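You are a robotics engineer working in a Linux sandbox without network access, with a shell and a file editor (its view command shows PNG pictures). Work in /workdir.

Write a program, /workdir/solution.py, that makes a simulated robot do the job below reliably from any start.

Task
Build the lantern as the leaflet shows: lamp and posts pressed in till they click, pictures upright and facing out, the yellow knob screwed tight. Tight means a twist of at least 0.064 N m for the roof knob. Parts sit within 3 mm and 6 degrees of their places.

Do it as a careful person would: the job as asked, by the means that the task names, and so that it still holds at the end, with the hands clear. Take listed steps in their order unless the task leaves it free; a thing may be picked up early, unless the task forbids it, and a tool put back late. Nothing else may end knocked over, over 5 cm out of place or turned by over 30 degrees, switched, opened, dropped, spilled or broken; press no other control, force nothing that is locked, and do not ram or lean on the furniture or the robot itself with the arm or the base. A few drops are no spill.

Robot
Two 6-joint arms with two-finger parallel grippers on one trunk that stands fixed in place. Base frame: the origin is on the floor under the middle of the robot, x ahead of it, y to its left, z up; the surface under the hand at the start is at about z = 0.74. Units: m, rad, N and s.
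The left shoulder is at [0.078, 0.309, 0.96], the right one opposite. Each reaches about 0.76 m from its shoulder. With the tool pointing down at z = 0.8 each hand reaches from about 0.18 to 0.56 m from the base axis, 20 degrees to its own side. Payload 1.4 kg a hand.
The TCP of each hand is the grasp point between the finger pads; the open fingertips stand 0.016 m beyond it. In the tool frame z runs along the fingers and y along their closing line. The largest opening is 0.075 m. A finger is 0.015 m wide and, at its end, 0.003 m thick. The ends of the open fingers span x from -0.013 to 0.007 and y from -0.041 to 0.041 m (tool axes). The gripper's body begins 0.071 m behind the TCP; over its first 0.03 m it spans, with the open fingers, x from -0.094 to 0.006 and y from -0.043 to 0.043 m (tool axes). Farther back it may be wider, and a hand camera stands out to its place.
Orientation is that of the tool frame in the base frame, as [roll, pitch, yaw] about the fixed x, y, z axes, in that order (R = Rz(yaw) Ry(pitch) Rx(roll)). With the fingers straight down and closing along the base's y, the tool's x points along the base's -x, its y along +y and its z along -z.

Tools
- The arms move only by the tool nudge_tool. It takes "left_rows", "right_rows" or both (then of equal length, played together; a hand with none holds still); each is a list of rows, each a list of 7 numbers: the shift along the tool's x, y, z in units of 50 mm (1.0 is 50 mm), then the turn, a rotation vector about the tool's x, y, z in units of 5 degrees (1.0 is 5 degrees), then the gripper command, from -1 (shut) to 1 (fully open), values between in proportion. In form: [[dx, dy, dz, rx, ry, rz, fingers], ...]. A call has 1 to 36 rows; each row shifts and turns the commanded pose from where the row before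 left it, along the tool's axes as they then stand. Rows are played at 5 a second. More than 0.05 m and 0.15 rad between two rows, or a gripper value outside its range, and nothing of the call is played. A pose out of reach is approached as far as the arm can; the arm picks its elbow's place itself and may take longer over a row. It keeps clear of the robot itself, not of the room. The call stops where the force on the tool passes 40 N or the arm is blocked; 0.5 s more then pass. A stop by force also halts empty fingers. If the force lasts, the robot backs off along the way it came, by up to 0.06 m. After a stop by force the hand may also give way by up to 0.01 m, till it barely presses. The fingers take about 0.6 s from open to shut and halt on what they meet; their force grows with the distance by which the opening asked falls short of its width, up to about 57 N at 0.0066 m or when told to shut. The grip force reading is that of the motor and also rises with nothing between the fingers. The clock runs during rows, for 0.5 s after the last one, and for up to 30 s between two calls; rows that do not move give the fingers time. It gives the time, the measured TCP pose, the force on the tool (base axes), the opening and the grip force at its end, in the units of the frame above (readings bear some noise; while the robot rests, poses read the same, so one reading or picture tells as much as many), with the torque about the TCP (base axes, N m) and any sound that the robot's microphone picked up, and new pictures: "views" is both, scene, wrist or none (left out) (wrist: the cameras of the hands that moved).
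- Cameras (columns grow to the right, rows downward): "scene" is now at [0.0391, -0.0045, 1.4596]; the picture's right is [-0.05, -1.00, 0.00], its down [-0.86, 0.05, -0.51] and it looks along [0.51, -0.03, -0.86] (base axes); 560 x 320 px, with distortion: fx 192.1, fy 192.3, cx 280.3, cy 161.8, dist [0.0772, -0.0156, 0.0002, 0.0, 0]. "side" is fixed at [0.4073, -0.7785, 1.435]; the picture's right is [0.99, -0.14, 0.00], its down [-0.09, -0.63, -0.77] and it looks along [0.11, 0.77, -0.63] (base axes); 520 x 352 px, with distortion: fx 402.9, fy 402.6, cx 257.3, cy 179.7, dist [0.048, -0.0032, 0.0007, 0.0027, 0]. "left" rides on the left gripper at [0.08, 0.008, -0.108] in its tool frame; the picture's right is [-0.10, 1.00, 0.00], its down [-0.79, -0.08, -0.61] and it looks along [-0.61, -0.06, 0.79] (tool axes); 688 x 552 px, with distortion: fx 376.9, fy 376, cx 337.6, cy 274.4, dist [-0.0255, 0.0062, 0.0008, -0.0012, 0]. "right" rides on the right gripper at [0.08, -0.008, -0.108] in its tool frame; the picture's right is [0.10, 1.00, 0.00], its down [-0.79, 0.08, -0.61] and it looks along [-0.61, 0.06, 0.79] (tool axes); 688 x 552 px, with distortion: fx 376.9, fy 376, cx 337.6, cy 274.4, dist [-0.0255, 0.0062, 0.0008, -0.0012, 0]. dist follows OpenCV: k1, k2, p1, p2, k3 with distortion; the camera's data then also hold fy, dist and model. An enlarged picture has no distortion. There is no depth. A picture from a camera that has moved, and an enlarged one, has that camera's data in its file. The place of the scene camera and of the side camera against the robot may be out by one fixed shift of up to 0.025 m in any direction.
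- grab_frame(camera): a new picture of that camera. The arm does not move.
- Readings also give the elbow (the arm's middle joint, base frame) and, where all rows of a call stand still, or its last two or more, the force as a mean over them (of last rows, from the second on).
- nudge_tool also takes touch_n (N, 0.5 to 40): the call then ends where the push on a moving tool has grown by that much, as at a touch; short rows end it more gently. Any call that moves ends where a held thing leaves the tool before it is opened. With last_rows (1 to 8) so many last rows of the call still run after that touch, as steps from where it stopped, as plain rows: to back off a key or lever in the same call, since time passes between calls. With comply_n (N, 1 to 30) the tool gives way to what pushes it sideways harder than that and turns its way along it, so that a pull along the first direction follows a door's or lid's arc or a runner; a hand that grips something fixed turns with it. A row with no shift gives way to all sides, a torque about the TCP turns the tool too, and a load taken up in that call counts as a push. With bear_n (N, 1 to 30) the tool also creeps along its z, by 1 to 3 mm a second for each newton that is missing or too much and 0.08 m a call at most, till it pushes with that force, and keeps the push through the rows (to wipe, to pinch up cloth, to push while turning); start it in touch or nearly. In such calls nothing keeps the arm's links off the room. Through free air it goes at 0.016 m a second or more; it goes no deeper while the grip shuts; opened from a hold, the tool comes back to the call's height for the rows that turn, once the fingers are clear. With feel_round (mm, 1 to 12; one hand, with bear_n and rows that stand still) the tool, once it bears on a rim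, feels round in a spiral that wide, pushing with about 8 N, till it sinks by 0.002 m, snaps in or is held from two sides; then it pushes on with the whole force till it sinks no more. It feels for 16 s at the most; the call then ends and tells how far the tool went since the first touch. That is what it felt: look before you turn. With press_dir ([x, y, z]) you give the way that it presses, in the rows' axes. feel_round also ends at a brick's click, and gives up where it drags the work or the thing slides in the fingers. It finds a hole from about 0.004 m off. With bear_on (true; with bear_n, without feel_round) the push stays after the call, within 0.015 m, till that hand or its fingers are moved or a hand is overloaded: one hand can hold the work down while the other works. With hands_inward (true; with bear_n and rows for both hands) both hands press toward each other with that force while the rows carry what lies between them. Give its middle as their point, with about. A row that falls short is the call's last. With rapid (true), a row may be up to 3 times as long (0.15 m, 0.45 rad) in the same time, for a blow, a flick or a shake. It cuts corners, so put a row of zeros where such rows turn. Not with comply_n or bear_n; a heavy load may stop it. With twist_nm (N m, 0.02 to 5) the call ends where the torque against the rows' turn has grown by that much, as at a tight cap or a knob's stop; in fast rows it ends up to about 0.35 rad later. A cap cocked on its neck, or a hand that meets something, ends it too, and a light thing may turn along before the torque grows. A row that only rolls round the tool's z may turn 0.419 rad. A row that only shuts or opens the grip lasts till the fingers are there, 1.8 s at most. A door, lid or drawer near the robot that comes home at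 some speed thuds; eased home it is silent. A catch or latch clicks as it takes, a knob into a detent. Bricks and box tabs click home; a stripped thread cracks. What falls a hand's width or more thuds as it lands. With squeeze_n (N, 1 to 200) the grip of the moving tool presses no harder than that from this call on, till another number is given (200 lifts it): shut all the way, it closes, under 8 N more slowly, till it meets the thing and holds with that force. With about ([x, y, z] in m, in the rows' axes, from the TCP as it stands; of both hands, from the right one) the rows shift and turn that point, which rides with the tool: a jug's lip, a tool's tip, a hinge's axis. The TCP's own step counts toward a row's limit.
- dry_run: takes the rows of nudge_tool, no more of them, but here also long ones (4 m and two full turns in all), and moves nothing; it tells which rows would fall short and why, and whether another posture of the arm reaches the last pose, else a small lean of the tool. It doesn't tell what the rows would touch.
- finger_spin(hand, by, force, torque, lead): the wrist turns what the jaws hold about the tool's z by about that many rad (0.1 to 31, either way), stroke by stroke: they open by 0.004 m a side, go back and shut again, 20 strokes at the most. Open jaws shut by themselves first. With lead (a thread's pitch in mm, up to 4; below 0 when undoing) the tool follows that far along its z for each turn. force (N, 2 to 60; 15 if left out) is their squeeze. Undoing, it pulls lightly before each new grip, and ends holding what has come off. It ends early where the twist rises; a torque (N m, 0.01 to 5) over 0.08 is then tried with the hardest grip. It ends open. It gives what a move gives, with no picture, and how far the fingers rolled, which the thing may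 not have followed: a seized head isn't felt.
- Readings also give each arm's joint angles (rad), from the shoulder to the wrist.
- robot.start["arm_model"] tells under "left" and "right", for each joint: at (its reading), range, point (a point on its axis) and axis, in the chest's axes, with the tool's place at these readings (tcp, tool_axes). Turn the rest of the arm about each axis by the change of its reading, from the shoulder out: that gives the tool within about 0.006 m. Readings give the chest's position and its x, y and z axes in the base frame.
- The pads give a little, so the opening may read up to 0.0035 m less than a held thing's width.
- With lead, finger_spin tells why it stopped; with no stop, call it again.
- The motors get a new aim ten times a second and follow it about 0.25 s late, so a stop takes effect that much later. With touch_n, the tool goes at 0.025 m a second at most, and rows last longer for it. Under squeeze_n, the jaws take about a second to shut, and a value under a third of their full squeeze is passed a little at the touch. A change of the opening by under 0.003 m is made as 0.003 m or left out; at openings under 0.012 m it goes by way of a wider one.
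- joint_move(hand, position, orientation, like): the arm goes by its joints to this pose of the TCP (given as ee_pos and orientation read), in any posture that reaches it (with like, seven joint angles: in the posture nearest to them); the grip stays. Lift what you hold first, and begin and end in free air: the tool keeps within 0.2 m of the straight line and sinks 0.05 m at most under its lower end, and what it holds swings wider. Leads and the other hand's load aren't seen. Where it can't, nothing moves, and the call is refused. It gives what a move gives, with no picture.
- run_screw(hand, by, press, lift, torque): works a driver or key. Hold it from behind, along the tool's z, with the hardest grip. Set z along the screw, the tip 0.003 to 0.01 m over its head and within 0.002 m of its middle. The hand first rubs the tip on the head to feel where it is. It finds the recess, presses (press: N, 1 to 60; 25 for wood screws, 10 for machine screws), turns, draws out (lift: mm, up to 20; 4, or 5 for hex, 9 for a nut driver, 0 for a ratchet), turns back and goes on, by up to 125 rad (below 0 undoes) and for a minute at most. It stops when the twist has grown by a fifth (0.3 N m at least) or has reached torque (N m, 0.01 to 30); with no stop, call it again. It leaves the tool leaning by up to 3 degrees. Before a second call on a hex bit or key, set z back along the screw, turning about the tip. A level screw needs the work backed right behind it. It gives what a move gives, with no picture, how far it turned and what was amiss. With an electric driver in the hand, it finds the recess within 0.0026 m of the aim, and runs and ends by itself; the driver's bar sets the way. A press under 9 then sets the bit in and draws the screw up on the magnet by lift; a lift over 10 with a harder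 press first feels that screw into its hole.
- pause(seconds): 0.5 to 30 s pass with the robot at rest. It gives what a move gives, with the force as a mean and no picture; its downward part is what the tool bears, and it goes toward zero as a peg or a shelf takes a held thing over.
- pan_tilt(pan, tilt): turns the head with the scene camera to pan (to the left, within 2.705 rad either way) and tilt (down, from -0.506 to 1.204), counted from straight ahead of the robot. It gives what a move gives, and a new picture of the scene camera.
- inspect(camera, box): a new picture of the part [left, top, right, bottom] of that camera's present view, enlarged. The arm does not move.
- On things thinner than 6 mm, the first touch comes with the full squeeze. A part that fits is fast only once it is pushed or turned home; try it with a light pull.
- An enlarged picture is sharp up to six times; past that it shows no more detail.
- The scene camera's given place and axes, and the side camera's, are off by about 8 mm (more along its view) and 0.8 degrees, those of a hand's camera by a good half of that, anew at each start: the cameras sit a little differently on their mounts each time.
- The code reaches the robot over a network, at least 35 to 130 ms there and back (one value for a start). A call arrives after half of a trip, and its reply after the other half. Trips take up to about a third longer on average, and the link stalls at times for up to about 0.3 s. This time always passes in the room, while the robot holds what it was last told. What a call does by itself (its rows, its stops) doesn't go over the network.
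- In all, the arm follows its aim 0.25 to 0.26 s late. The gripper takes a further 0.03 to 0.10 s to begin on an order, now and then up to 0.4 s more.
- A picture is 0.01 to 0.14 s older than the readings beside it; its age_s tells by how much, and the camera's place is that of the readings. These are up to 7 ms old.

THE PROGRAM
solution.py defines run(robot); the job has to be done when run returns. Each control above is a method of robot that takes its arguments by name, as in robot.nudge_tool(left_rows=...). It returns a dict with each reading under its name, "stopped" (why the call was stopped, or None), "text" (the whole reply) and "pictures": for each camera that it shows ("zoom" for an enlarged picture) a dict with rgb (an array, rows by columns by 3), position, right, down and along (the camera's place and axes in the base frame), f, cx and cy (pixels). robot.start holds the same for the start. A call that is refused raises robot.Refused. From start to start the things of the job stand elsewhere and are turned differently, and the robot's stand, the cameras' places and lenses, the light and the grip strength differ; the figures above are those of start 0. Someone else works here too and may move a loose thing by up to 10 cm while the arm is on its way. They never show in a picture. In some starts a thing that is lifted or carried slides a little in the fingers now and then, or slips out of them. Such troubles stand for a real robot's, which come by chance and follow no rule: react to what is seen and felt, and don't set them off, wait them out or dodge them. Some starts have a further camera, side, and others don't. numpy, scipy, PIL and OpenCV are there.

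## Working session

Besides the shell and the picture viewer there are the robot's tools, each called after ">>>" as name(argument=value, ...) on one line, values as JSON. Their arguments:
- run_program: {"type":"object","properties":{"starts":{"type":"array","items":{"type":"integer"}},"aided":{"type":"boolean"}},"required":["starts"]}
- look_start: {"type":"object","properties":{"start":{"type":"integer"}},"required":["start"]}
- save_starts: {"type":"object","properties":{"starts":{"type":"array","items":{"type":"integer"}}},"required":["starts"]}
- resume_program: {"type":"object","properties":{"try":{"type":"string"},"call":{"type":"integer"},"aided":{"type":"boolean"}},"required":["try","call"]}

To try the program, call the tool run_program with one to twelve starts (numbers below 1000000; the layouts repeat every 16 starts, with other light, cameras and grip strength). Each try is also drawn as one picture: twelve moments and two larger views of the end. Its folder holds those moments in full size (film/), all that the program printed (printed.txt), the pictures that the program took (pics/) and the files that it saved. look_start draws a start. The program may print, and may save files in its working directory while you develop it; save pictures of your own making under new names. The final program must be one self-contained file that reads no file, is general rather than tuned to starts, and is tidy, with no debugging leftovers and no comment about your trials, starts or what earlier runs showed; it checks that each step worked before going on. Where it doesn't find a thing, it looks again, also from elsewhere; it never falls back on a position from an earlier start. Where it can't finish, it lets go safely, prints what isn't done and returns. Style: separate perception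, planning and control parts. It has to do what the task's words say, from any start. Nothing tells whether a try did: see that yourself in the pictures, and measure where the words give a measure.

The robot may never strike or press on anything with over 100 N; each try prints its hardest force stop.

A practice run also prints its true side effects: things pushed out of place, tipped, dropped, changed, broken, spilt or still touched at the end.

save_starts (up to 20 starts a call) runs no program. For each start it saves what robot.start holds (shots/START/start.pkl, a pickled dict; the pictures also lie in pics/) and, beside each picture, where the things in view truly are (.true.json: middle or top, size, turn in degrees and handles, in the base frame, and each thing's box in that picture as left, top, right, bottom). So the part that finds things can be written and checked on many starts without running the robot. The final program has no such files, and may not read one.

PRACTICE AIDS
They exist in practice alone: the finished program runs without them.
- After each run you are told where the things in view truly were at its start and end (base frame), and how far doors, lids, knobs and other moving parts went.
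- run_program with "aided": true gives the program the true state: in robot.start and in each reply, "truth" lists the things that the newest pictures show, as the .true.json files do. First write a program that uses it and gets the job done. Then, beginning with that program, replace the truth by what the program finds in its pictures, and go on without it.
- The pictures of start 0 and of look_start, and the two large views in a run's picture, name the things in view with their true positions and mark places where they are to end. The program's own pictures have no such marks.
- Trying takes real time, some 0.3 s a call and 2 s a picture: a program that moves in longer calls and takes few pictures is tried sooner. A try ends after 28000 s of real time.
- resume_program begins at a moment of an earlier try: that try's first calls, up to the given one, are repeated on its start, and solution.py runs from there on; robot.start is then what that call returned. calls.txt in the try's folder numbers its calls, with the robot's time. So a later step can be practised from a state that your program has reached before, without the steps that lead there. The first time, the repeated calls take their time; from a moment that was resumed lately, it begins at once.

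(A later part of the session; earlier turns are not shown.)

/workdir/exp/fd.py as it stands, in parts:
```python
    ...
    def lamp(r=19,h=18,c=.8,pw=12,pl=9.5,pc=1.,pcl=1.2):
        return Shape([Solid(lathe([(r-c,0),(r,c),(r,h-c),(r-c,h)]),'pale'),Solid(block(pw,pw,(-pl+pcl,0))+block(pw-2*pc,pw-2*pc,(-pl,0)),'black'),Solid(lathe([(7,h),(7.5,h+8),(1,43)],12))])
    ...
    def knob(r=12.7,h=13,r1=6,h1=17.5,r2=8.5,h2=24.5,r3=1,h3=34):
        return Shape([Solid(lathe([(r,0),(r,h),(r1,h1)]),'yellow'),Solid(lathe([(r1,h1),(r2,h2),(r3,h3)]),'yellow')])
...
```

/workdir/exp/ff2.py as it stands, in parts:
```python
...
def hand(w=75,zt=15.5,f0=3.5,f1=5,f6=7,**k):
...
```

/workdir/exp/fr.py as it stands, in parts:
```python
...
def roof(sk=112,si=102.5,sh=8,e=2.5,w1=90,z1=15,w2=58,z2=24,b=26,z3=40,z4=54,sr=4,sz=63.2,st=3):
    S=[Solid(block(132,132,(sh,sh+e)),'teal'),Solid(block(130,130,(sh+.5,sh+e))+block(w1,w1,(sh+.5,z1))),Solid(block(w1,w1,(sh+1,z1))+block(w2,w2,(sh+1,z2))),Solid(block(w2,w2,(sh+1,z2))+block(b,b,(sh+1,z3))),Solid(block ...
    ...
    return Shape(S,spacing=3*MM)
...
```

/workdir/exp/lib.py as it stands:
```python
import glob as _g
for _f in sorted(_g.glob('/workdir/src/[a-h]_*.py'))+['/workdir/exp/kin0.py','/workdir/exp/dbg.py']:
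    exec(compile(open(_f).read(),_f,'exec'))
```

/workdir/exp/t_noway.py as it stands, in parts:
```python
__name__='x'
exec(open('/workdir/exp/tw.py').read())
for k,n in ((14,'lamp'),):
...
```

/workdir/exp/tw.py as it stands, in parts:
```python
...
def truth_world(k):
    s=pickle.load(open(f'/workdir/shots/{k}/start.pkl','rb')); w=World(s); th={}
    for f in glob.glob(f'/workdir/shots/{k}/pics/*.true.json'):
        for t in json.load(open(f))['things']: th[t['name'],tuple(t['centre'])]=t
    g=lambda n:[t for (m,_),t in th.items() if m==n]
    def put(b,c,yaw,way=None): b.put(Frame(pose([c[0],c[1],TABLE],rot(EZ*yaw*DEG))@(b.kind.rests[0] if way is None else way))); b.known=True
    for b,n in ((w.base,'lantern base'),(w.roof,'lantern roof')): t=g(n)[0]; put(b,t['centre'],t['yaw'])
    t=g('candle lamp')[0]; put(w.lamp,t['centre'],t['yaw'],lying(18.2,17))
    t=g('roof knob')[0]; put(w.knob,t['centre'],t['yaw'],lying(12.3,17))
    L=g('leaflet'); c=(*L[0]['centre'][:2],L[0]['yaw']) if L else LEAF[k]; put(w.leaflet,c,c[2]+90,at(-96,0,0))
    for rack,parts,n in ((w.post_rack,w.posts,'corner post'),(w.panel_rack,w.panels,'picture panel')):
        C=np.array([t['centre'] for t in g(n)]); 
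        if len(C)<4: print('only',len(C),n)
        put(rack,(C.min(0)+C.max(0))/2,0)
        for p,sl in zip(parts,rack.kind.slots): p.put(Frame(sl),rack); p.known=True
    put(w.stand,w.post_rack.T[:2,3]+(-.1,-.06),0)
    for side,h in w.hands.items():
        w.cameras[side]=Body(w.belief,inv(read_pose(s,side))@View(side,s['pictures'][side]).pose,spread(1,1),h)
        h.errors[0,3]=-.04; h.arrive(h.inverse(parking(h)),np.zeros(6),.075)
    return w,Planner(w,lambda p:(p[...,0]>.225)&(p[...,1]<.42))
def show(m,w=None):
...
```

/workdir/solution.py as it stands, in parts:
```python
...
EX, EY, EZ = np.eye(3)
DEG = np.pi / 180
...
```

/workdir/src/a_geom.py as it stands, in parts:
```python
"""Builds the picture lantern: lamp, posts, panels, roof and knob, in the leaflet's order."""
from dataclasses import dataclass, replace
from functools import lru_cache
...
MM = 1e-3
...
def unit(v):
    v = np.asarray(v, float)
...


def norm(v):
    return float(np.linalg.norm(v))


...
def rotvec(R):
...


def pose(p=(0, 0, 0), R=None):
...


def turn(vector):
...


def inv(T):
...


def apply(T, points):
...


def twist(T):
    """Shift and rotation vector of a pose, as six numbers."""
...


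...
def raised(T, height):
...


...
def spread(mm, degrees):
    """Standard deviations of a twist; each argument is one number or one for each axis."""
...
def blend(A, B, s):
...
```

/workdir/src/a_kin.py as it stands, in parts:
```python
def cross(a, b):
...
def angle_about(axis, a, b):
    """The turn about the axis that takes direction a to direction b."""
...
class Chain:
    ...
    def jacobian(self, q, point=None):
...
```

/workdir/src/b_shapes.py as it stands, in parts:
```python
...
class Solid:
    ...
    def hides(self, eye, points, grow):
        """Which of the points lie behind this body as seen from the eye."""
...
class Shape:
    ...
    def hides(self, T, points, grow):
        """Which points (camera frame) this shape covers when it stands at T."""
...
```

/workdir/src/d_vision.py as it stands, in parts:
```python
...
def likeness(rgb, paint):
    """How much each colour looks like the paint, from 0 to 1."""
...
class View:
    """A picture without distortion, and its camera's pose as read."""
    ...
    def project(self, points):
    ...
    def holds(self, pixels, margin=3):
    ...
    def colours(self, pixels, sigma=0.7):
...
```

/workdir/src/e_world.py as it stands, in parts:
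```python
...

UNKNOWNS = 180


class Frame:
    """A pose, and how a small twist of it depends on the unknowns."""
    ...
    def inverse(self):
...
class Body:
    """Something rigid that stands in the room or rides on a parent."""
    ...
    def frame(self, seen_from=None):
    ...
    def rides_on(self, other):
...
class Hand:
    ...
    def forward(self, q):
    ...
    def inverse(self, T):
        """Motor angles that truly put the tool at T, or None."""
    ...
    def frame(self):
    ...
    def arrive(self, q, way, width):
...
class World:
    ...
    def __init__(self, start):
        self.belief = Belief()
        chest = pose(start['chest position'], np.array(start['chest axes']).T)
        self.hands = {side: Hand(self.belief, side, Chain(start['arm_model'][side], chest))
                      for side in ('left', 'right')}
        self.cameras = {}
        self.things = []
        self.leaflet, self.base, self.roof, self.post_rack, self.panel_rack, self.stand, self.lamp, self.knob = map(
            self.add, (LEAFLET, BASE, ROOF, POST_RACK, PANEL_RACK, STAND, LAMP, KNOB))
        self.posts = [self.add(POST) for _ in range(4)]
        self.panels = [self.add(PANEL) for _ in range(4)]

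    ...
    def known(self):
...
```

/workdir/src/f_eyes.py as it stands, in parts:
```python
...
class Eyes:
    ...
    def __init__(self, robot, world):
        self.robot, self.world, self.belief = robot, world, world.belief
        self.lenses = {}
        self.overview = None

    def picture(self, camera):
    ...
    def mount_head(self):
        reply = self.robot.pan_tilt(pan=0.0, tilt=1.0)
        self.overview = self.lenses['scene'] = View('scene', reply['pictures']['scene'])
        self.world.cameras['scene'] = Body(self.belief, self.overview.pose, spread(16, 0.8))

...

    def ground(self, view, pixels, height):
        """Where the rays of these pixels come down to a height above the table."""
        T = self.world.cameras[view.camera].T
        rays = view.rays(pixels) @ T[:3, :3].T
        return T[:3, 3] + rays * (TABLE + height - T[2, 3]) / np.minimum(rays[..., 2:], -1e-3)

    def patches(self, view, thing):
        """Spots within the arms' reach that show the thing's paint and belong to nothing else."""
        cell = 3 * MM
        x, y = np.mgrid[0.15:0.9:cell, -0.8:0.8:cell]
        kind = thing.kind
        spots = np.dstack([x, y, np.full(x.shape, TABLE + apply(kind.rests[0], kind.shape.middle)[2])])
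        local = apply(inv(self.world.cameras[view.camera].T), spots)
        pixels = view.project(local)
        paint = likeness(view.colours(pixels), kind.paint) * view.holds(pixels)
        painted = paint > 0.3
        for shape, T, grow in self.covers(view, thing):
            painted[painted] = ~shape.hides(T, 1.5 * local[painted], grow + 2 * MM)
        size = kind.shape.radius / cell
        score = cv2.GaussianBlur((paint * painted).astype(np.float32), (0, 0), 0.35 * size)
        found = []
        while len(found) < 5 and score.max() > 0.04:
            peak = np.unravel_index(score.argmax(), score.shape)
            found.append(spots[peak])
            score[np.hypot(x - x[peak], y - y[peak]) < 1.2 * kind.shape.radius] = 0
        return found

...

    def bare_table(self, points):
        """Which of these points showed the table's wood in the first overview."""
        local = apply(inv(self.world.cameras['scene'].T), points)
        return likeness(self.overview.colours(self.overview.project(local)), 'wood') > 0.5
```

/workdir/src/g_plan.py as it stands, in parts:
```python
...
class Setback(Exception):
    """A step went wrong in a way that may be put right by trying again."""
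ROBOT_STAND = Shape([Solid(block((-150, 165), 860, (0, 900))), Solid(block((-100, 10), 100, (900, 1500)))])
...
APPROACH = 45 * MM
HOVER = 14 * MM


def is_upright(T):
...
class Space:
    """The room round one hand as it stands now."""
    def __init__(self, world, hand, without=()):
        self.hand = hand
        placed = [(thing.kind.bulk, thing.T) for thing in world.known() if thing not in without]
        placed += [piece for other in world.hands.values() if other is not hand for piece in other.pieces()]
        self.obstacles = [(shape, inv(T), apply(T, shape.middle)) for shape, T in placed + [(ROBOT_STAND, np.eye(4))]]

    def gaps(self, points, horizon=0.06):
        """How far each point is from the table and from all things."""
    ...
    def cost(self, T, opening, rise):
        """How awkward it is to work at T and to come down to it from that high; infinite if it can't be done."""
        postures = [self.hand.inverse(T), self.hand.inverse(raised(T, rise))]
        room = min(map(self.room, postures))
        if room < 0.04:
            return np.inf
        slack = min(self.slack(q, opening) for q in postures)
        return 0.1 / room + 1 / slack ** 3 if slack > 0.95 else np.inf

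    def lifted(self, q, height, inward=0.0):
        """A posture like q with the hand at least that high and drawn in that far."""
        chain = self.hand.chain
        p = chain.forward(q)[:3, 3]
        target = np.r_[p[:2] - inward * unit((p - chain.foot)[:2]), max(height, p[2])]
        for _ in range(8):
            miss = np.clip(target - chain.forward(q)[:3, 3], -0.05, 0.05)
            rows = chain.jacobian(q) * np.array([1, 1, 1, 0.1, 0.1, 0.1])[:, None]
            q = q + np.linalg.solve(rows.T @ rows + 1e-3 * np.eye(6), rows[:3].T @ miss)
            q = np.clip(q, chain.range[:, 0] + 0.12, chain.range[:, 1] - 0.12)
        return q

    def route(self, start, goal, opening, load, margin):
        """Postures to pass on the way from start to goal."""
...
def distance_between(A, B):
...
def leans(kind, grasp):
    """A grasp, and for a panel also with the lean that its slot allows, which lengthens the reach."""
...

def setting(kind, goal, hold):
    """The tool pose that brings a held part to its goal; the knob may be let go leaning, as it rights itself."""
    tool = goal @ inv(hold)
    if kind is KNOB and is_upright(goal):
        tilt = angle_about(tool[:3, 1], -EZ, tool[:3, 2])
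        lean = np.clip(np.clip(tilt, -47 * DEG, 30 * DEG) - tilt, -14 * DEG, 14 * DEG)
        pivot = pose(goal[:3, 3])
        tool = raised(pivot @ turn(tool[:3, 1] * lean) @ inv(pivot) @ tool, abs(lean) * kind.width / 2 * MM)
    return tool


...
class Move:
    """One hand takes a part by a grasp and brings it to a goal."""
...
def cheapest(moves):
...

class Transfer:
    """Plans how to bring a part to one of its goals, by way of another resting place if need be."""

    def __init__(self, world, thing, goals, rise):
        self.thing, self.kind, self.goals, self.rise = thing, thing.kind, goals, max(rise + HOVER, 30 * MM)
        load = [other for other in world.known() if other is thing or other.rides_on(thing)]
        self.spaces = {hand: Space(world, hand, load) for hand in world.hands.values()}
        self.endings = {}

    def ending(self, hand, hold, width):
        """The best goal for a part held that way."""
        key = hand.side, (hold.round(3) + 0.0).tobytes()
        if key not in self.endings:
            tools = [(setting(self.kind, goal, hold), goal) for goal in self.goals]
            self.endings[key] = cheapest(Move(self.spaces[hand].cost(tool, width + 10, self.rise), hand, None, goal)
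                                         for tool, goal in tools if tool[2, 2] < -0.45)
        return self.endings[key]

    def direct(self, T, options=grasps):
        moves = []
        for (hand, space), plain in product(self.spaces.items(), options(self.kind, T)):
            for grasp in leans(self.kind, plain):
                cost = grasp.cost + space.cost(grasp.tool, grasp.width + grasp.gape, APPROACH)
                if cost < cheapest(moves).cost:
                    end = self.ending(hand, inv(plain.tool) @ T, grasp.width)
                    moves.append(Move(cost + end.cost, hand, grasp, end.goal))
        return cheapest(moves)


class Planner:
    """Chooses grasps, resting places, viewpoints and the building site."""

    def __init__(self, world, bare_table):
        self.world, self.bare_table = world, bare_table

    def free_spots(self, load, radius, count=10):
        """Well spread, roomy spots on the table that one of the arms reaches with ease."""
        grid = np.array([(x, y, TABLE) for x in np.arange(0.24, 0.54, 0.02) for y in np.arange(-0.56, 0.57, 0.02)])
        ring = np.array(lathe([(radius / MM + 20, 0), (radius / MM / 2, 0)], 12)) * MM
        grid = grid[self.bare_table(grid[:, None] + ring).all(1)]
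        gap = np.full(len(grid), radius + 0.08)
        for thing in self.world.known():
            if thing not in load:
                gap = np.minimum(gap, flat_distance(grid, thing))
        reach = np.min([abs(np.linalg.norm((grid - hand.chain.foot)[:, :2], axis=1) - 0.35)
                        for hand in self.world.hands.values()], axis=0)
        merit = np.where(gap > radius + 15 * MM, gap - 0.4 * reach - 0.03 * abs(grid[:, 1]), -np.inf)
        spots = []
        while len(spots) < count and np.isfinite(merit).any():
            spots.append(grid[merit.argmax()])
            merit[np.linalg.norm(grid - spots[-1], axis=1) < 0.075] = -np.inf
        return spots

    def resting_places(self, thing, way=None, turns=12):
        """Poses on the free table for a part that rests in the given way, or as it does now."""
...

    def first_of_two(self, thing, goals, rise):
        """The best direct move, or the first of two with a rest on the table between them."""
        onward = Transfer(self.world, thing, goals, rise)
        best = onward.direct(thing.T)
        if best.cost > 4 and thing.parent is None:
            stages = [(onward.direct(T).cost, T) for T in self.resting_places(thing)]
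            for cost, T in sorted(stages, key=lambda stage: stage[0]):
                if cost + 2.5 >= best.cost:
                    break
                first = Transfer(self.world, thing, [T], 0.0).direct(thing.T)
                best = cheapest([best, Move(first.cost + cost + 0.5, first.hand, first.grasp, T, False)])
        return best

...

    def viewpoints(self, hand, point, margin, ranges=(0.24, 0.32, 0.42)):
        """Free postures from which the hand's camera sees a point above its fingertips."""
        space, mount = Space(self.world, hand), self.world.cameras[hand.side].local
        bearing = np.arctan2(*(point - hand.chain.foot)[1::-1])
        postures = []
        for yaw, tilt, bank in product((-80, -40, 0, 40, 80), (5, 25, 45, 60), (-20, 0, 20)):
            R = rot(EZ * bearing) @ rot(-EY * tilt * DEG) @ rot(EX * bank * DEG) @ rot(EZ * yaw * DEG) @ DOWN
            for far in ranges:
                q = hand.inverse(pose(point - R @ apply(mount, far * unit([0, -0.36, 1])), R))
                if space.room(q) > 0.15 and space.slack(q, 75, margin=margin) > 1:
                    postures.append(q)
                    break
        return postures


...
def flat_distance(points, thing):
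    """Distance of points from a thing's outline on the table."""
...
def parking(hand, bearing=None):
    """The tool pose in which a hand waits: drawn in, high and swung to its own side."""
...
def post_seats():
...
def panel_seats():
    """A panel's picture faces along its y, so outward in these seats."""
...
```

```bash
cd /workdir && df -h . | tail -1 && python - <<'E'
p='src/g_plan.py'; s=open(p).read()
s=s.replace('''[(ROBOT_STAND, np.eye(4))]]
''','''[(ROBOT_STAND, np.eye(4))]]
        self.costs = {}
''')
a=s.index("        postures = [self.hand.inverse(T), self.hand.inverse(raised(T, rise))]"); b=s.index("    def lifted(")
s=s[:a]+'''        key = T.tobytes(), opening, rise
        if key not in self.costs:
            postures = [self.hand.inverse(T), self.hand.inverse(raised(T, rise))]
            room = min(map(self.room, postures))
            slack = min(self.slack(q, opening) for q in postures) if room > 0.04 else 0
            self.costs[key] = 0.1 / room + 1 / slack ** 3 if slack > 0.95 else np.inf
        return self.costs[key]

'''+s[b:]
a=s.index('class Transfer'); b=s.index('class Planner')
s=s[:a]+'''class Transfer:
    """Plans how to bring a part to one of its goals with a single grasp."""

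    def __init__(self, spaces, kind, goals, rise=0.0):
        self.spaces, self.kind, self.goals, self.rise = spaces, kind, goals, max(rise + HOVER, 30 * MM)
        self.endings = {}

    def ending(self, space, hold, width):
        """The best goal for a part held that way."""
        tools = [(setting(self.kind, goal, hold), goal) for goal in self.goals]
        return cheapest(Move(space.cost(tool, width + 10, self.rise), space.hand, None, goal)
                        for tool, goal in tools if tool[2, 2] < -0.45)

    def direct(self, T, options=grasps):
        best = Move()
        for space, plain in product(self.spaces, options(self.kind, T)):
            hold = inv(plain.tool) @ T
            key = space, (hold.round(3) + 0.0).tobytes()
            for grasp in leans(self.kind, plain):
                if key in self.endings and self.endings[key].cost + grasp.cost >= best.cost:
                    continue
                cost = grasp.cost + space.cost(grasp.tool, grasp.width + grasp.gape, APPROACH)
                if cost < best.cost:
                    if key not in self.endings:
                        self.endings[key] = self.ending(space, hold, grasp.width)
                    end = self.endings[key]
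                    best = cheapest([best, replace(end, cost=end.cost + cost, grasp=grasp)])
        return best


'''+s[b:]
a=s.index('    def first_of_two('); b=s.index('    def viewpoints')
s=s[:a]+'''    def spaces(self, thing):
        return [Space(self.world, hand, self.world.with_riders(thing)) for hand in self.world.hands.values()]

    def first_of_two(self, thing, onward):
        """The best direct move, or the first of two with a rest on the table between them."""
        best = onward.direct(thing.T)
        if best.cost > 4 and thing.parent is None:
            stages = [(onward.direct(T).cost, T) for T in self.resting_places(thing)]
            for cost, T in sorted(stages, key=lambda stage: stage[0]):
                if cost + 2.5 >= best.cost:
                    break
                first = Transfer(onward.spaces, thing.kind, [T]).direct(thing.T)
                best = cheapest([best, replace(first, cost=first.cost + cost + 0.5, final=False)])
        return best

    def next_move(self, thing, goals, rise=0.0):
        """The first move of the best way to one of the goals."""
        spaces, kind = self.spaces(thing), thing.kind
        onward = Transfer(spaces, kind, goals, rise)
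        best = self.first_of_two(thing, onward)
        if best.cost > 6 and kind is LAMP and not is_upright(thing.T):
            stages = [T for T in self.resting_places(thing, at(0, 0, LAMP.depth)) if onward.direct(T).cost < 3]
            detour = self.first_of_two(thing, Transfer(spaces, kind, stages))
            best = cheapest([best, replace(detour, cost=detour.cost + 3, final=False)])
        if not np.isfinite(best.cost) and not is_upright(thing.T):
            anywhere = Transfer(spaces, kind, self.resting_places(thing, turns=6))
            best = replace(anywhere.direct(thing.T, cramped_grasps), final=False)
        if not np.isfinite(best.cost):
            raise Setback('no way to bring the %s to its place' % kind.name)
        return best

'''+s[b:]
open(p,'w').write(s)
p='src/e_world.py'; s=open(p).read()
s+='''
    def with_riders(self, carrier):
        return [thing for thing in self.known() if thing is carrier or thing.rides_on(carrier)]
'''
open(p,'w').write(s)
E
cat > src/h_arm.py <<'E'


# ---------------------------------------------------------------- control

STIFFNESS = np.array([80, 80, 80, 9, 9, 9.0])
WIDEST = 75


class Friction:
    """How far each joint's aim has to lead the joint: a bias, and a band that turns with its way."""

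    def __init__(self):
        self.values = np.c_[np.zeros(6), np.array([5, 12, 6, 7, 9, 7]) * 1e-3]
        self.P = np.tile(np.diag([0.01, 0.004]) ** 2, (6, 1, 1))

    def lead(self, way):
        return self.values[:, 0] + way * self.values[:, 1]

    def learn(self, way, lead, travel):
        self.P += np.diag([0.0015 + 0.008 * min(travel, 1), 0.0004]) ** 2
        h = np.c_[np.ones(6), way]
        Ph = np.einsum('jab,jb->ja', self.P, h)
        gain = Ph / ((Ph * h).sum(1, keepdims=True) + 0.001 ** 2)
        self.values += gain * (lead - self.lead(way))[:, None]
        self.P -= gain[:, :, None] * Ph[:, None, :]


class Arm:
    """Moves one hand to true poses, leading its soft joints by what they lag."""

    def __init__(self, robot, world, hand):
        self.robot, self.world, self.hand = robot, world, hand
        self.side, self.chain = hand.side, hand.chain
        self.friction = Friction()
        self.way = np.zeros(6)
        self.grip = 1.0
        self.aim = None

    def sense(self, reply):
        """Takes in the readings; joint angles and tool pose together are finer than either."""
        q = np.delete(reply[self.side + '_joint angles'], 2)
        R = Rotation.from_euler('xyz', reply[self.side + '_orientation']).as_matrix()
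        T = self.chain.forward(q)
        weight = np.repeat([4.0, 0.6], 3)
        miss = np.r_[reply[self.side + '_ee_pos'] - T[:3, 3], rotvec(R @ T[:3, :3].T)] * weight
        rows = self.chain.jacobian(q) * weight[:, None]
        q = q + np.linalg.solve(rows.T @ rows + np.eye(6), rows.T @ miss)
        self.hand.arrive(q, self.way.copy(), reply[self.side + '_width'])

    def take_over(self, reply):
        """Commands the pose that the hand is in, so that later rows start from a known aim."""
        self.sense(reply)
        self.aim = self.chain.forward(self.hand.q + self.friction.lead(0))
        angles = Rotation.from_matrix(self.aim[:3, :3]).as_euler('xyz')
        with suppress(self.robot.Refused):
            self.sense(self.robot.joint_move(hand=self.side, position=self.aim[:3, 3].tolist(),
                                             orientation=angles.tolist()))

    def send(self, aims, **options):
        """Plays these commanded poses; returns the last reply."""
        steps = []
        for a, b in zip([self.aim] + aims, aims):
            n = int(max(norm(part) for part in (twist(inv(a) @ b) / spread(48, 8)).reshape(2, 3))) + 1
            steps += [blend(a, b, (k + 1) / n) for k in range(n)]
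        for first in range(0, len(steps), 36):
            rows = []
            for aim in steps[first:first + 36]:
                rows.append((twist(inv(self.aim) @ aim) / spread(50, 5)).tolist() + [self.grip])
                self.aim = aim
            reply = self.robot.nudge_tool(**{self.side + '_rows': rows}, **options)
            self.sense(reply)
            if reply['stopped'] or 'out of reach' in reply['text']:
                self.take_over(reply)
                raise Setback('the %s arm was stopped: %s' % (self.side, reply['stopped'] or 'out of reach'))
        return reply

    def lead(self, q):
        aim = q + self.friction.lead(self.way)
        return self.chain.forward(np.clip(aim, self.chain.range[:, 0] + 0.01, self.chain.range[:, 1] - 0.01))

    def follow(self, *legs, pace=1.0, free=True):
        """Moves through each leg's postures, easing in and out; in free air it learns the lag."""
        start = last = self.hand.q
        aims = []
        for leg in legs:
            path = np.vstack([np.linspace(a, b, 6) for a, b in zip([last] + leg, leg)])
            tools = [self.chain.forward(q) for q in path]
            steps = np.array([twist(inv(a) @ b) / spread(30, 6) for a, b in zip(tools, tools[1:])])
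            run = np.r_[0, np.linalg.norm(steps.reshape(-1, 2, 3), axis=2).max(1).cumsum()] / pace
            for s in np.linspace(0, 1, int(1.4 * run[-1]) + 4)[1:]:
                q = np.array([np.interp(run[-1] * s * s * (3 - 2 * s), run, joint) for joint in path.T])
                self.way = np.clip(self.way + (q - last) / 0.002, -1, 1)
                aims.append(self.lead(q))
                last = q
        reply = self.send(aims + aims[-1:])
        if free:
            if norm(self.chain.forward(last)[:3, 3] - self.chain.forward(self.hand.q)[:3, 3]) > 0.025:
                self.relax()
                raise Setback('the %s arm met something' % self.side)
            self.friction.learn(self.way, self.chain.inverse(self.aim) - self.hand.q, abs(last - start).max())
        return reply

    def posture(self, T):
        q = self.hand.inverse(T)
        if q is None or self.chain.room(q) < -0.01:
            raise Setback('out of the %s arm\'s reach' % self.side)
        return q

    def straight(self, start, goal):
        n = int(distance_between(start, goal) / 0.008) + 1
        return [self.posture(blend(start, goal, (k + 1) / n)) for k in range(n)]

    def line(self, T, **how):
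        return self.follow(self.straight(self.hand.T, T), **how)

    def rise(self, height):
        """Goes straight up, as far as the arm allows."""
        space = Space(self.world, self.hand)
        while height > 5 * MM and space.room(self.hand.inverse(raised(self.hand.T, height))) < 0:
            height -= 3 * MM
        self.line(raised(self.hand.T, height), pace=0.4)

    def load(self):
        """Points on whatever the hand carries, in its frame."""
        back = inv(self.hand.T)
        return np.vstack([np.zeros((0, 3))] + [apply(back @ thing.T, thing.kind.skin)
                                               for thing in self.world.with_riders(self.hand)])

    def travel(self, q, margin=15 * MM):
        space = Space(self.world, self.hand, self.world.with_riders(self.hand))
        self.follow(space.route(self.hand.q, q, self.hand.width / MM, self.load(), margin))

    def settle(self, T, tolerance, points=FINGER_END):
        """Comes down to T with every joint already moving as it will below, until these points stand true."""
        q, above = self.posture(T), self.posture(raised(T, 5 * MM))
        run_up = above + 0.005 * np.sign(above - q)
        for _ in range(4):
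            self.follow([run_up], [q])
            miss = (apply(self.hand.T, points) - apply(T, points)) * (1, 1, 0.4)
            if np.linalg.norm(miss, axis=1).max() < tolerance:
                return

    def lower(self, height, **how):
        """Goes straight down from where it stands."""
        return self.line(raised(self.hand.T, -height), **how)

    def push(self, force, point):
        """Presses down at a point of the tool, whatever the joints' friction takes."""
        q = self.hand.q
        torque = -force * self.chain.jacobian(q, apply(self.chain.forward(q), point))[2]
        aim = self.lead(q + torque / STIFFNESS)
        return self.send([blend(self.aim, aim, s) for s in (0.35, 0.7, 1, 1)])

    def relax(self):
        """Stops pressing on anything."""
        aim = self.chain.forward(self.hand.q + self.friction.lead(0))
        self.send([blend(self.aim, aim, 0.5), aim])

    def open(self, mm):
        grip = 2 * min(mm, WIDEST) / WIDEST - 1
        if grip != self.grip:
            self.grip = grip
            self.send([self.aim] * 2)

    def close(self):
        """Shuts gently, then with full force; tells the opening in mm."""
        self.grip = -1.0
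        self.send([self.aim] * 2, squeeze_n=20)
        self.send([self.aim] * 2, squeeze_n=200)
        return self.hand.width / MM

    def withdraw(self):
        """Parks without knowing the room: in and up first, then round to the side."""
        bearing = np.arctan2(*(self.hand.T[:3, 3] - self.chain.foot)[1::-1])
        self.follow([self.posture(parking(self.hand, bearing))], [self.posture(parking(self.hand))])

    def park(self):
        if distance_between(self.hand.T, parking(self.hand)) > 0.04:
            self.travel(self.posture(parking(self.hand)))
E
sed -i 's/^from dataclasses/from contextlib import suppress\nfrom dataclasses/' src/a_geom.py
OMP_NUM_THREADS=1 python exp/tw.py 14 12 1; cat runs/008_start0/calls.txt | head -5; ls runs/008_start0 runs/008_start0/pics | head -30; du -sh runs
```

```text
/dev/vda        252G  1.8G   80G   3% /
14 lamp left w38 c=1.6 tilt -0 yaw 35 -> [0.36 0.34 0.76] 107 STAGE 6.4s
14 lamp left w38 c=3.9 tilt -52 yaw -73 -> [0.31 0.01 0.77] -161  0.1s
14 knob right w25 c=2.9 tilt 15 yaw -54 -> [ 0.34 -0.32  0.75] 96 STAGE 3.2s
14 knob right w25 c=0.7 tilt 30 yaw 96 -> [ 0.46 -0.4   0.74] -60  0.6s
12 lamp left w38 c=6.6 tilt -0 yaw 23 -> [0.35 0.19 0.76] -127 STAGE 3.2s
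12 lamp right w38 c=5.5 tilt -52 yaw 53 -> [ 0.34 -0.46  0.75] 60 STAGE 2.5s
12 lamp right w38 c=0.8 tilt 0 yaw -120 -> [ 0.47 -0.23  0.77] -103  0.2s
12 knob right w25 c=2.0 tilt -0 yaw -14 -> [ 0.33 -0.53  0.75] -134 STAGE 4.0s
12 knob right w25 c=0.8 tilt 30 yaw -134 -> [0.28 0.1  0.74] 90  0.5s
1 lamp left w38 c=2.1 tilt 0 yaw 90 -> [0.36 0.38 0.76] -90 STAGE 1.0s
1 lamp left w38 c=1.3 tilt 35 yaw -90 -> [0.39 0.   0.77] -18  0.1s
1 knob left w25 c=2.2 tilt -20 yaw 44 -> [0.36 0.34 0.75] 104 STAGE 3.3s
1 knob left w25 c=0.7 tilt 30 yaw 104 -> [ 0.26 -0.12  0.74] -90  0.4s
1 3.2 s nudge_tool
2 4.0 s nudge_tool
3 4.9 s nudge_tool
4 5.8 s nudge_tool
5 6.6 s nudge_tool
runs/008_start0:
calls.txt
film
film.png
log.pkl
pics
printed.txt
solution.py

runs/008_start0/pics:
000_left.json
000_left.png
000_right.json
000_right.png
000_scene.json
000_scene.png
000_side.json
000_side.png
317M	runs
```

```bash
cd /workdir && python - <<'E'
p='src/f_eyes.py'; s=open(p).read()
a=s.index('    def ground('); b=s.index('    def patches(')
s=s[:a]+s[b:]
a=s.index('    def bare_table(')
s=s[:a]+'''    def in_sight(self, camera, T, points, margin):
        """Which points a camera at T has in its picture, and which of them no thing hides."""
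        local, lens = apply(inv(T), points), self.lenses[camera]
        inside = lens.holds(lens.project(local), 10)
        if camera != 'scene':
            inside &= local[:, 1] < -0.15 * local[:, 2]
        clear = inside.copy()
        for thing in self.world.known():
            clear[clear] = ~thing.kind.bulk.hides(inv(T) @ thing.T, local[clear], margin)
        return inside, clear

    def map_table(self, view):
        """Notes for each spot how far it is from the table's edge and from anything foreign."""
        T, spots = self.world.cameras['scene'].T, SPOTS.reshape(-1, 3)
        inside, clear = self.in_sight('scene', T, spots, 12 * MM)
        wood = likeness(view.colours(view.project(apply(inv(T), SPOTS))), 'wood').ravel() > 0.4
        table = (inside & (wood | ~clear)).reshape(SPOTS.shape[:2]).astype(np.uint8)
        self.world.elbow_room = cv2.distanceTransform(cv2.medianBlur(table, 3), cv2.DIST_L2, 5) * 0.01
'''
s=s.replace("        self.overview = None\n","")
s=s.replace("""        self.overview = self.lenses['scene'] = View('scene', reply['pictures']['scene'])
        self.world.cameras['scene'] = Body(self.belief, self.overview.pose, spread(16, 0.8))""","""        self.lenses['scene'] = View('scene', reply['pictures']['scene'])
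        self.world.cameras['scene'] = Body(self.belief, self.lenses['scene'].pose, spread(16, 0.8))""")
open(p,'w').write(s)
p='src/e_world.py'; s=open(p).read()
s=s.replace("UNKNOWNS = 180\n","UNKNOWNS = 180\nSPOTS = np.array([[(x / 100, y / 100, TABLE) for y in range(-75, 76)] for x in range(12, 81)])\n")
s=s.replace("        self.cameras = {}\n","        self.cameras = {}\n        self.elbow_room = np.zeros(SPOTS.shape[:2])\n")
open(p,'w').write(s)
p='src/g_plan.py'; s=open(p).read()
a=s.index('    def __init__(self, world, bare_table)'); b=s.index("        reach = np.min([abs(")
s=s[:a]+'''    def __init__(self, world):
        self.world = world

    def free_spots(self, load, radius, count=10):
        """Well spread, roomy spots on the table that one of the arms reaches with ease."""
        grid = SPOTS[self.world.elbow_room > max(0.06, radius - 0.01)]
        gap = np.full(len(grid), radius + 0.08)
        for thing in self.world.known():
            if thing not in load:
                gap = np.minimum(gap, flat_distance(grid, thing))
        if self.site is not None:
            gap = np.minimum(gap, np.linalg.norm(grid - self.site, axis=1) - SITE_RADIUS)
'''+s[b:]
s=s.replace("        self.world = world\n\n    def free_spots","        self.world = world\n        self.site = None\n\n    def free_spots")
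s=s.replace("merit = np.where(gap > radius + 15 * MM, gap - 0.4 * reach - 0.03 * abs(grid[:, 1]), -np.inf)","merit = np.where(gap > radius + 15 * MM, gap - 0.4 * reach - 0.15 * grid[:, 1] ** 2, -np.inf)")
s=s.replace("HOVER = 14 * MM\n","HOVER = 14 * MM\nSITE_RADIUS = 0.1\n")
s=s.replace('''    def viewpoints(''','''    def nearest_hand(self, point):
        return min(self.world.hands.values(), key=lambda hand: norm(hand.chain.foot - point))

    def choose_site(self):
        """Where to build: near enough to the arm that lifts panels over the posts, and clear of the racks."""
        world = self.world
        grid = SPOTS[world.elbow_room > 0.065]
        to_panels, to_posts = (np.linalg.norm((grid - self.nearest_hand(rack.middle).chain.foot)[:, :2], axis=1)
                               for rack in (world.panel_rack, world.post_rack))
        cost = ((to_panels - 0.305) / 0.02) ** 2 + (np.maximum(to_posts - 0.44, 0) / 0.04) ** 2
        for thing in (world.leaflet, world.post_rack, world.panel_rack, world.stand):
            if thing.known:
                wanted = SITE_RADIUS + (0.01 if thing is world.stand else 0.04)
                cost += (np.maximum(wanted - flat_distance(grid, thing), 0) / 0.015) ** 2
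        cost += (np.maximum(0.09 - world.elbow_room[world.elbow_room > 0.065], 0) / 0.015) ** 2
        self.site = grid[cost.argmin()]

    def viewpoints(''')
s=s.replace('''def setting(kind''','''def footing(T):
    """A part's frame without the roll that it has when it lies."""
    if is_upright(T):
        return T
    across = unit(cross(EZ, T[:3, 2]))
    return pose(T[:3, 3], np.array([cross(across, T[:3, 2]), across, T[:3, 2]]).T)


def squared_up(kind, hold):
    """How a part sits in the tool once the pads have centred and aligned it."""
    closing, middle = hold[1, :3], np.zeros(3)
    if kind.ends and abs(closing[2]) > 0.7:
        middle = EZ * np.mean(kind.ends[:2]) * MM
    normal = unit(closing * (1, 1, 0) if kind.ends and not middle.any() else closing.round())
    hold = pose(PAD) @ turn(cross(hold[:3, :3] @ normal, EY)) @ pose(-PAD) @ hold
    return pose(-EY * apply(hold, middle)[1]) @ hold


def setting(kind''')
open(p,'w').write(s)
p='exp/tw.py'; s=open(p).read()
s=s.replace("return w,Planner(w,lambda p:(p[...,0]>.225)&(p[...,1]<.42))","w.elbow_room=np.min([SPOTS[...,0]-.22,.43-SPOTS[...,1],SPOTS[...,1]+.6],axis=0); return w,Planner(w)")
open(p,'w').write(s)
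E
cat > exp/t_site.py <<'E'
__name__='x'
exec(open('/workdir/exp/tw.py').read())
import sys
for k in map(int,sys.argv[1:]):
  for yaw in (0,22,45,67):
    w,pl=truth_world(k); w.knob.known=w.roof.known=False
    pl.choose_site(); bearing=np.arctan2(*(pl.site-w.hands['right'].chain.foot)[1::-1])
    w.base.put(Frame(pose(pl.site)@turn(EZ*(bearing+yaw*DEG))@BASE.rests[0])); w.lamp.put(Frame(np.eye(4)),w.base)
    out=[]; t=time.time()
    for parts,seats,turns in ((w.posts,post_seats(),QUARTERS),(w.panels,panel_seats(),[np.eye(4)])):
        parts=list(parts)
        if parts[0].kind is PANEL: parts.sort(key=lambda p:p.middle[0])
        for p,seat in zip(parts,seats):
            try: m=pl.next_move(p,[w.base.T@seat@q for q in turns],p.kind.depth*MM); g=m.grasp.tool
            except Setback: out.append('NONE'); continue
            out.append('%s%.1f/%.0f'%(m.hand.side[0],m.cost,angle_about(g[:3,1],-EZ,g[:3,2])/DEG)); p.put(Frame(seat),w.base)
    print(k,yaw,pl.site,' '.join(out),'%.1fs'%(time.time()-t))
E
OMP_NUM_THREADS=1 python exp/t_site.py 0 1 3 6 11 14
```

```text
0 0 [ 0.3  -0.1   0.74] l0.7/-30 l0.7/-20 l0.7/-20 l0.5/-20 r0.6/-10 r0.7/-10 r1.4/-20 r1.5/-10 0.6s
0 22 [ 0.3  -0.1   0.74] l0.7/-30 l0.6/-20 l0.9/-20 l0.5/-20 r0.6/-10 r0.6/-10 r1.4/-30 r1.4/-10 0.5s
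0 45 [ 0.3  -0.1   0.74] l0.7/-30 l0.6/-20 l0.7/-30 l0.4/-20 r0.6/-10 r0.6/-10 r1.4/-30 r1.3/-10 0.4s
0 67 [ 0.3  -0.1   0.74] l0.9/-30 l0.6/-20 l0.7/-30 l0.4/-20 r0.7/-10 r0.6/-10 r1.5/-30 r1.3/-10 0.5s
1 0 [ 0.3  -0.1   0.74] l0.4/-20 l0.5/-20 l0.6/-20 l0.4/-20 r0.5/-10 r0.7/-10 r0.6/-10 r0.8/-10 0.6s
1 22 [ 0.3  -0.1   0.74] l0.4/-20 l0.4/-20 l0.7/-20 l0.4/-20 r0.5/-10 r0.8/-10 r0.6/-10 r0.7/-10 0.6s
1 45 [ 0.3  -0.1   0.74] l0.3/-20 l0.4/-20 l0.7/-30 l0.4/-20 r0.5/-10 r0.8/-10 r0.6/-10 r0.6/-10 0.6s
1 67 [ 0.3  -0.1   0.74] l0.4/-20 l0.4/-20 l0.6/-20 l0.3/-20 r0.5/-10 r0.8/-10 r0.7/-10 r0.6/-10 0.6s
3 0 [ 0.3  -0.1   0.74] l0.4/-20 l0.5/-20 l0.6/-20 l0.5/-20 r0.7/-10 r0.6/-10 r0.6/-10 r0.8/-10 0.6s
3 22 [ 0.3  -0.1   0.74] l0.5/-20 l0.4/-20 l0.8/-20 l0.4/-20 r0.7/-10 r0.6/-10 r0.6/-10 r0.7/-10 0.6s
3 45 [ 0.3  -0.1   0.74] l0.4/-20 l0.5/-20 l0.7/-30 l0.4/-20 r0.7/-10 r0.5/-10 r0.6/-10 r0.6/-10 0.5s
3 67 [ 0.3  -0.1   0.74] l0.5/-20 l0.5/-20 l0.6/-20 l0.3/-20 r0.7/-10 r0.5/-10 r0.7/-10 r0.6/-10 0.6s
6 0 [ 0.3  -0.1   0.74] l0.5/-20 l0.6/-20 l0.6/-20 l0.5/-20 r0.6/-10 r0.7/-10 r1.3/-10 r1.6/-20 0.5s
6 22 [ 0.3  -0.1   0.74] l0.6/-20 l0.5/-20 l0.8/-20 l0.5/-20 r0.6/-10 r0.7/-10 r1.3/-10 r1.4/-20 0.5s
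6 45 [ 0.3  -0.1   0.74] l0.5/-20 l0.5/-20 l0.7/-30 l0.4/-20 r0.6/-10 r0.6/-10 r1.3/-10 r1.7/-10 0.5s
6 67 [ 0.3  -0.1   0.74] l0.6/-20 l0.5/-20 l0.6/-20 l0.4/-20 r0.6/-10 r0.6/-10 r1.4/-10 r1.6/-10 0.5s
11 0 [ 0.32 -0.16  0.74] r0.4/-20 r0.6/-20 r0.9/-30 l0.9/-40 r1.8/0 r0.6/-10 r0.7/-10 r0.8/-10 0.6s
11 22 [ 0.32 -0.16  0.74] r0.4/-20 l0.8/-30 r0.8/-30 l0.7/-30 r1.8/0 r0.5/-10 r0.7/-10 r0.7/-10 0.6s
11 45 [ 0.32 -0.16  0.74] r0.4/-20 r0.6/-20 r0.8/-30 l0.7/-30 r1.8/0 r0.5/-10 r0.8/-10 r0.7/-10 0.6s
11 67 [ 0.32 -0.16  0.74] r0.4/-20 r0.6/-20 r0.8/-30 l0.6/-20 r1.5/0 r0.5/-10 r0.8/-10 r0.7/-10 0.6s
14 0 [ 0.3  -0.1   0.74] l0.3/-20 l0.4/-20 l0.6/-20 l0.4/-20 r0.5/-10 r0.7/-10 r0.6/-10 r0.8/-10 0.6s
14 22 [ 0.3  -0.1   0.74] l0.4/-20 l0.4/-20 l0.7/-20 l0.4/-20 r0.5/-10 r1.4/0 r0.6/-10 r0.8/-10 0.6s
14 45 [ 0.3  -0.1   0.74] l0.3/-20 l0.4/-20 l0.7/-30 l0.4/-20 r0.5/-10 r1.4/-10 r0.7/-10 r0.7/-10 0.6s
14 67 [ 0.3  -0.1   0.74] l0.4/-20 l0.4/-20 l0.5/-20 l0.3/-20 r0.5/-10 r1.4/-10 r0.7/-10 r0.7/-10 0.6s
```

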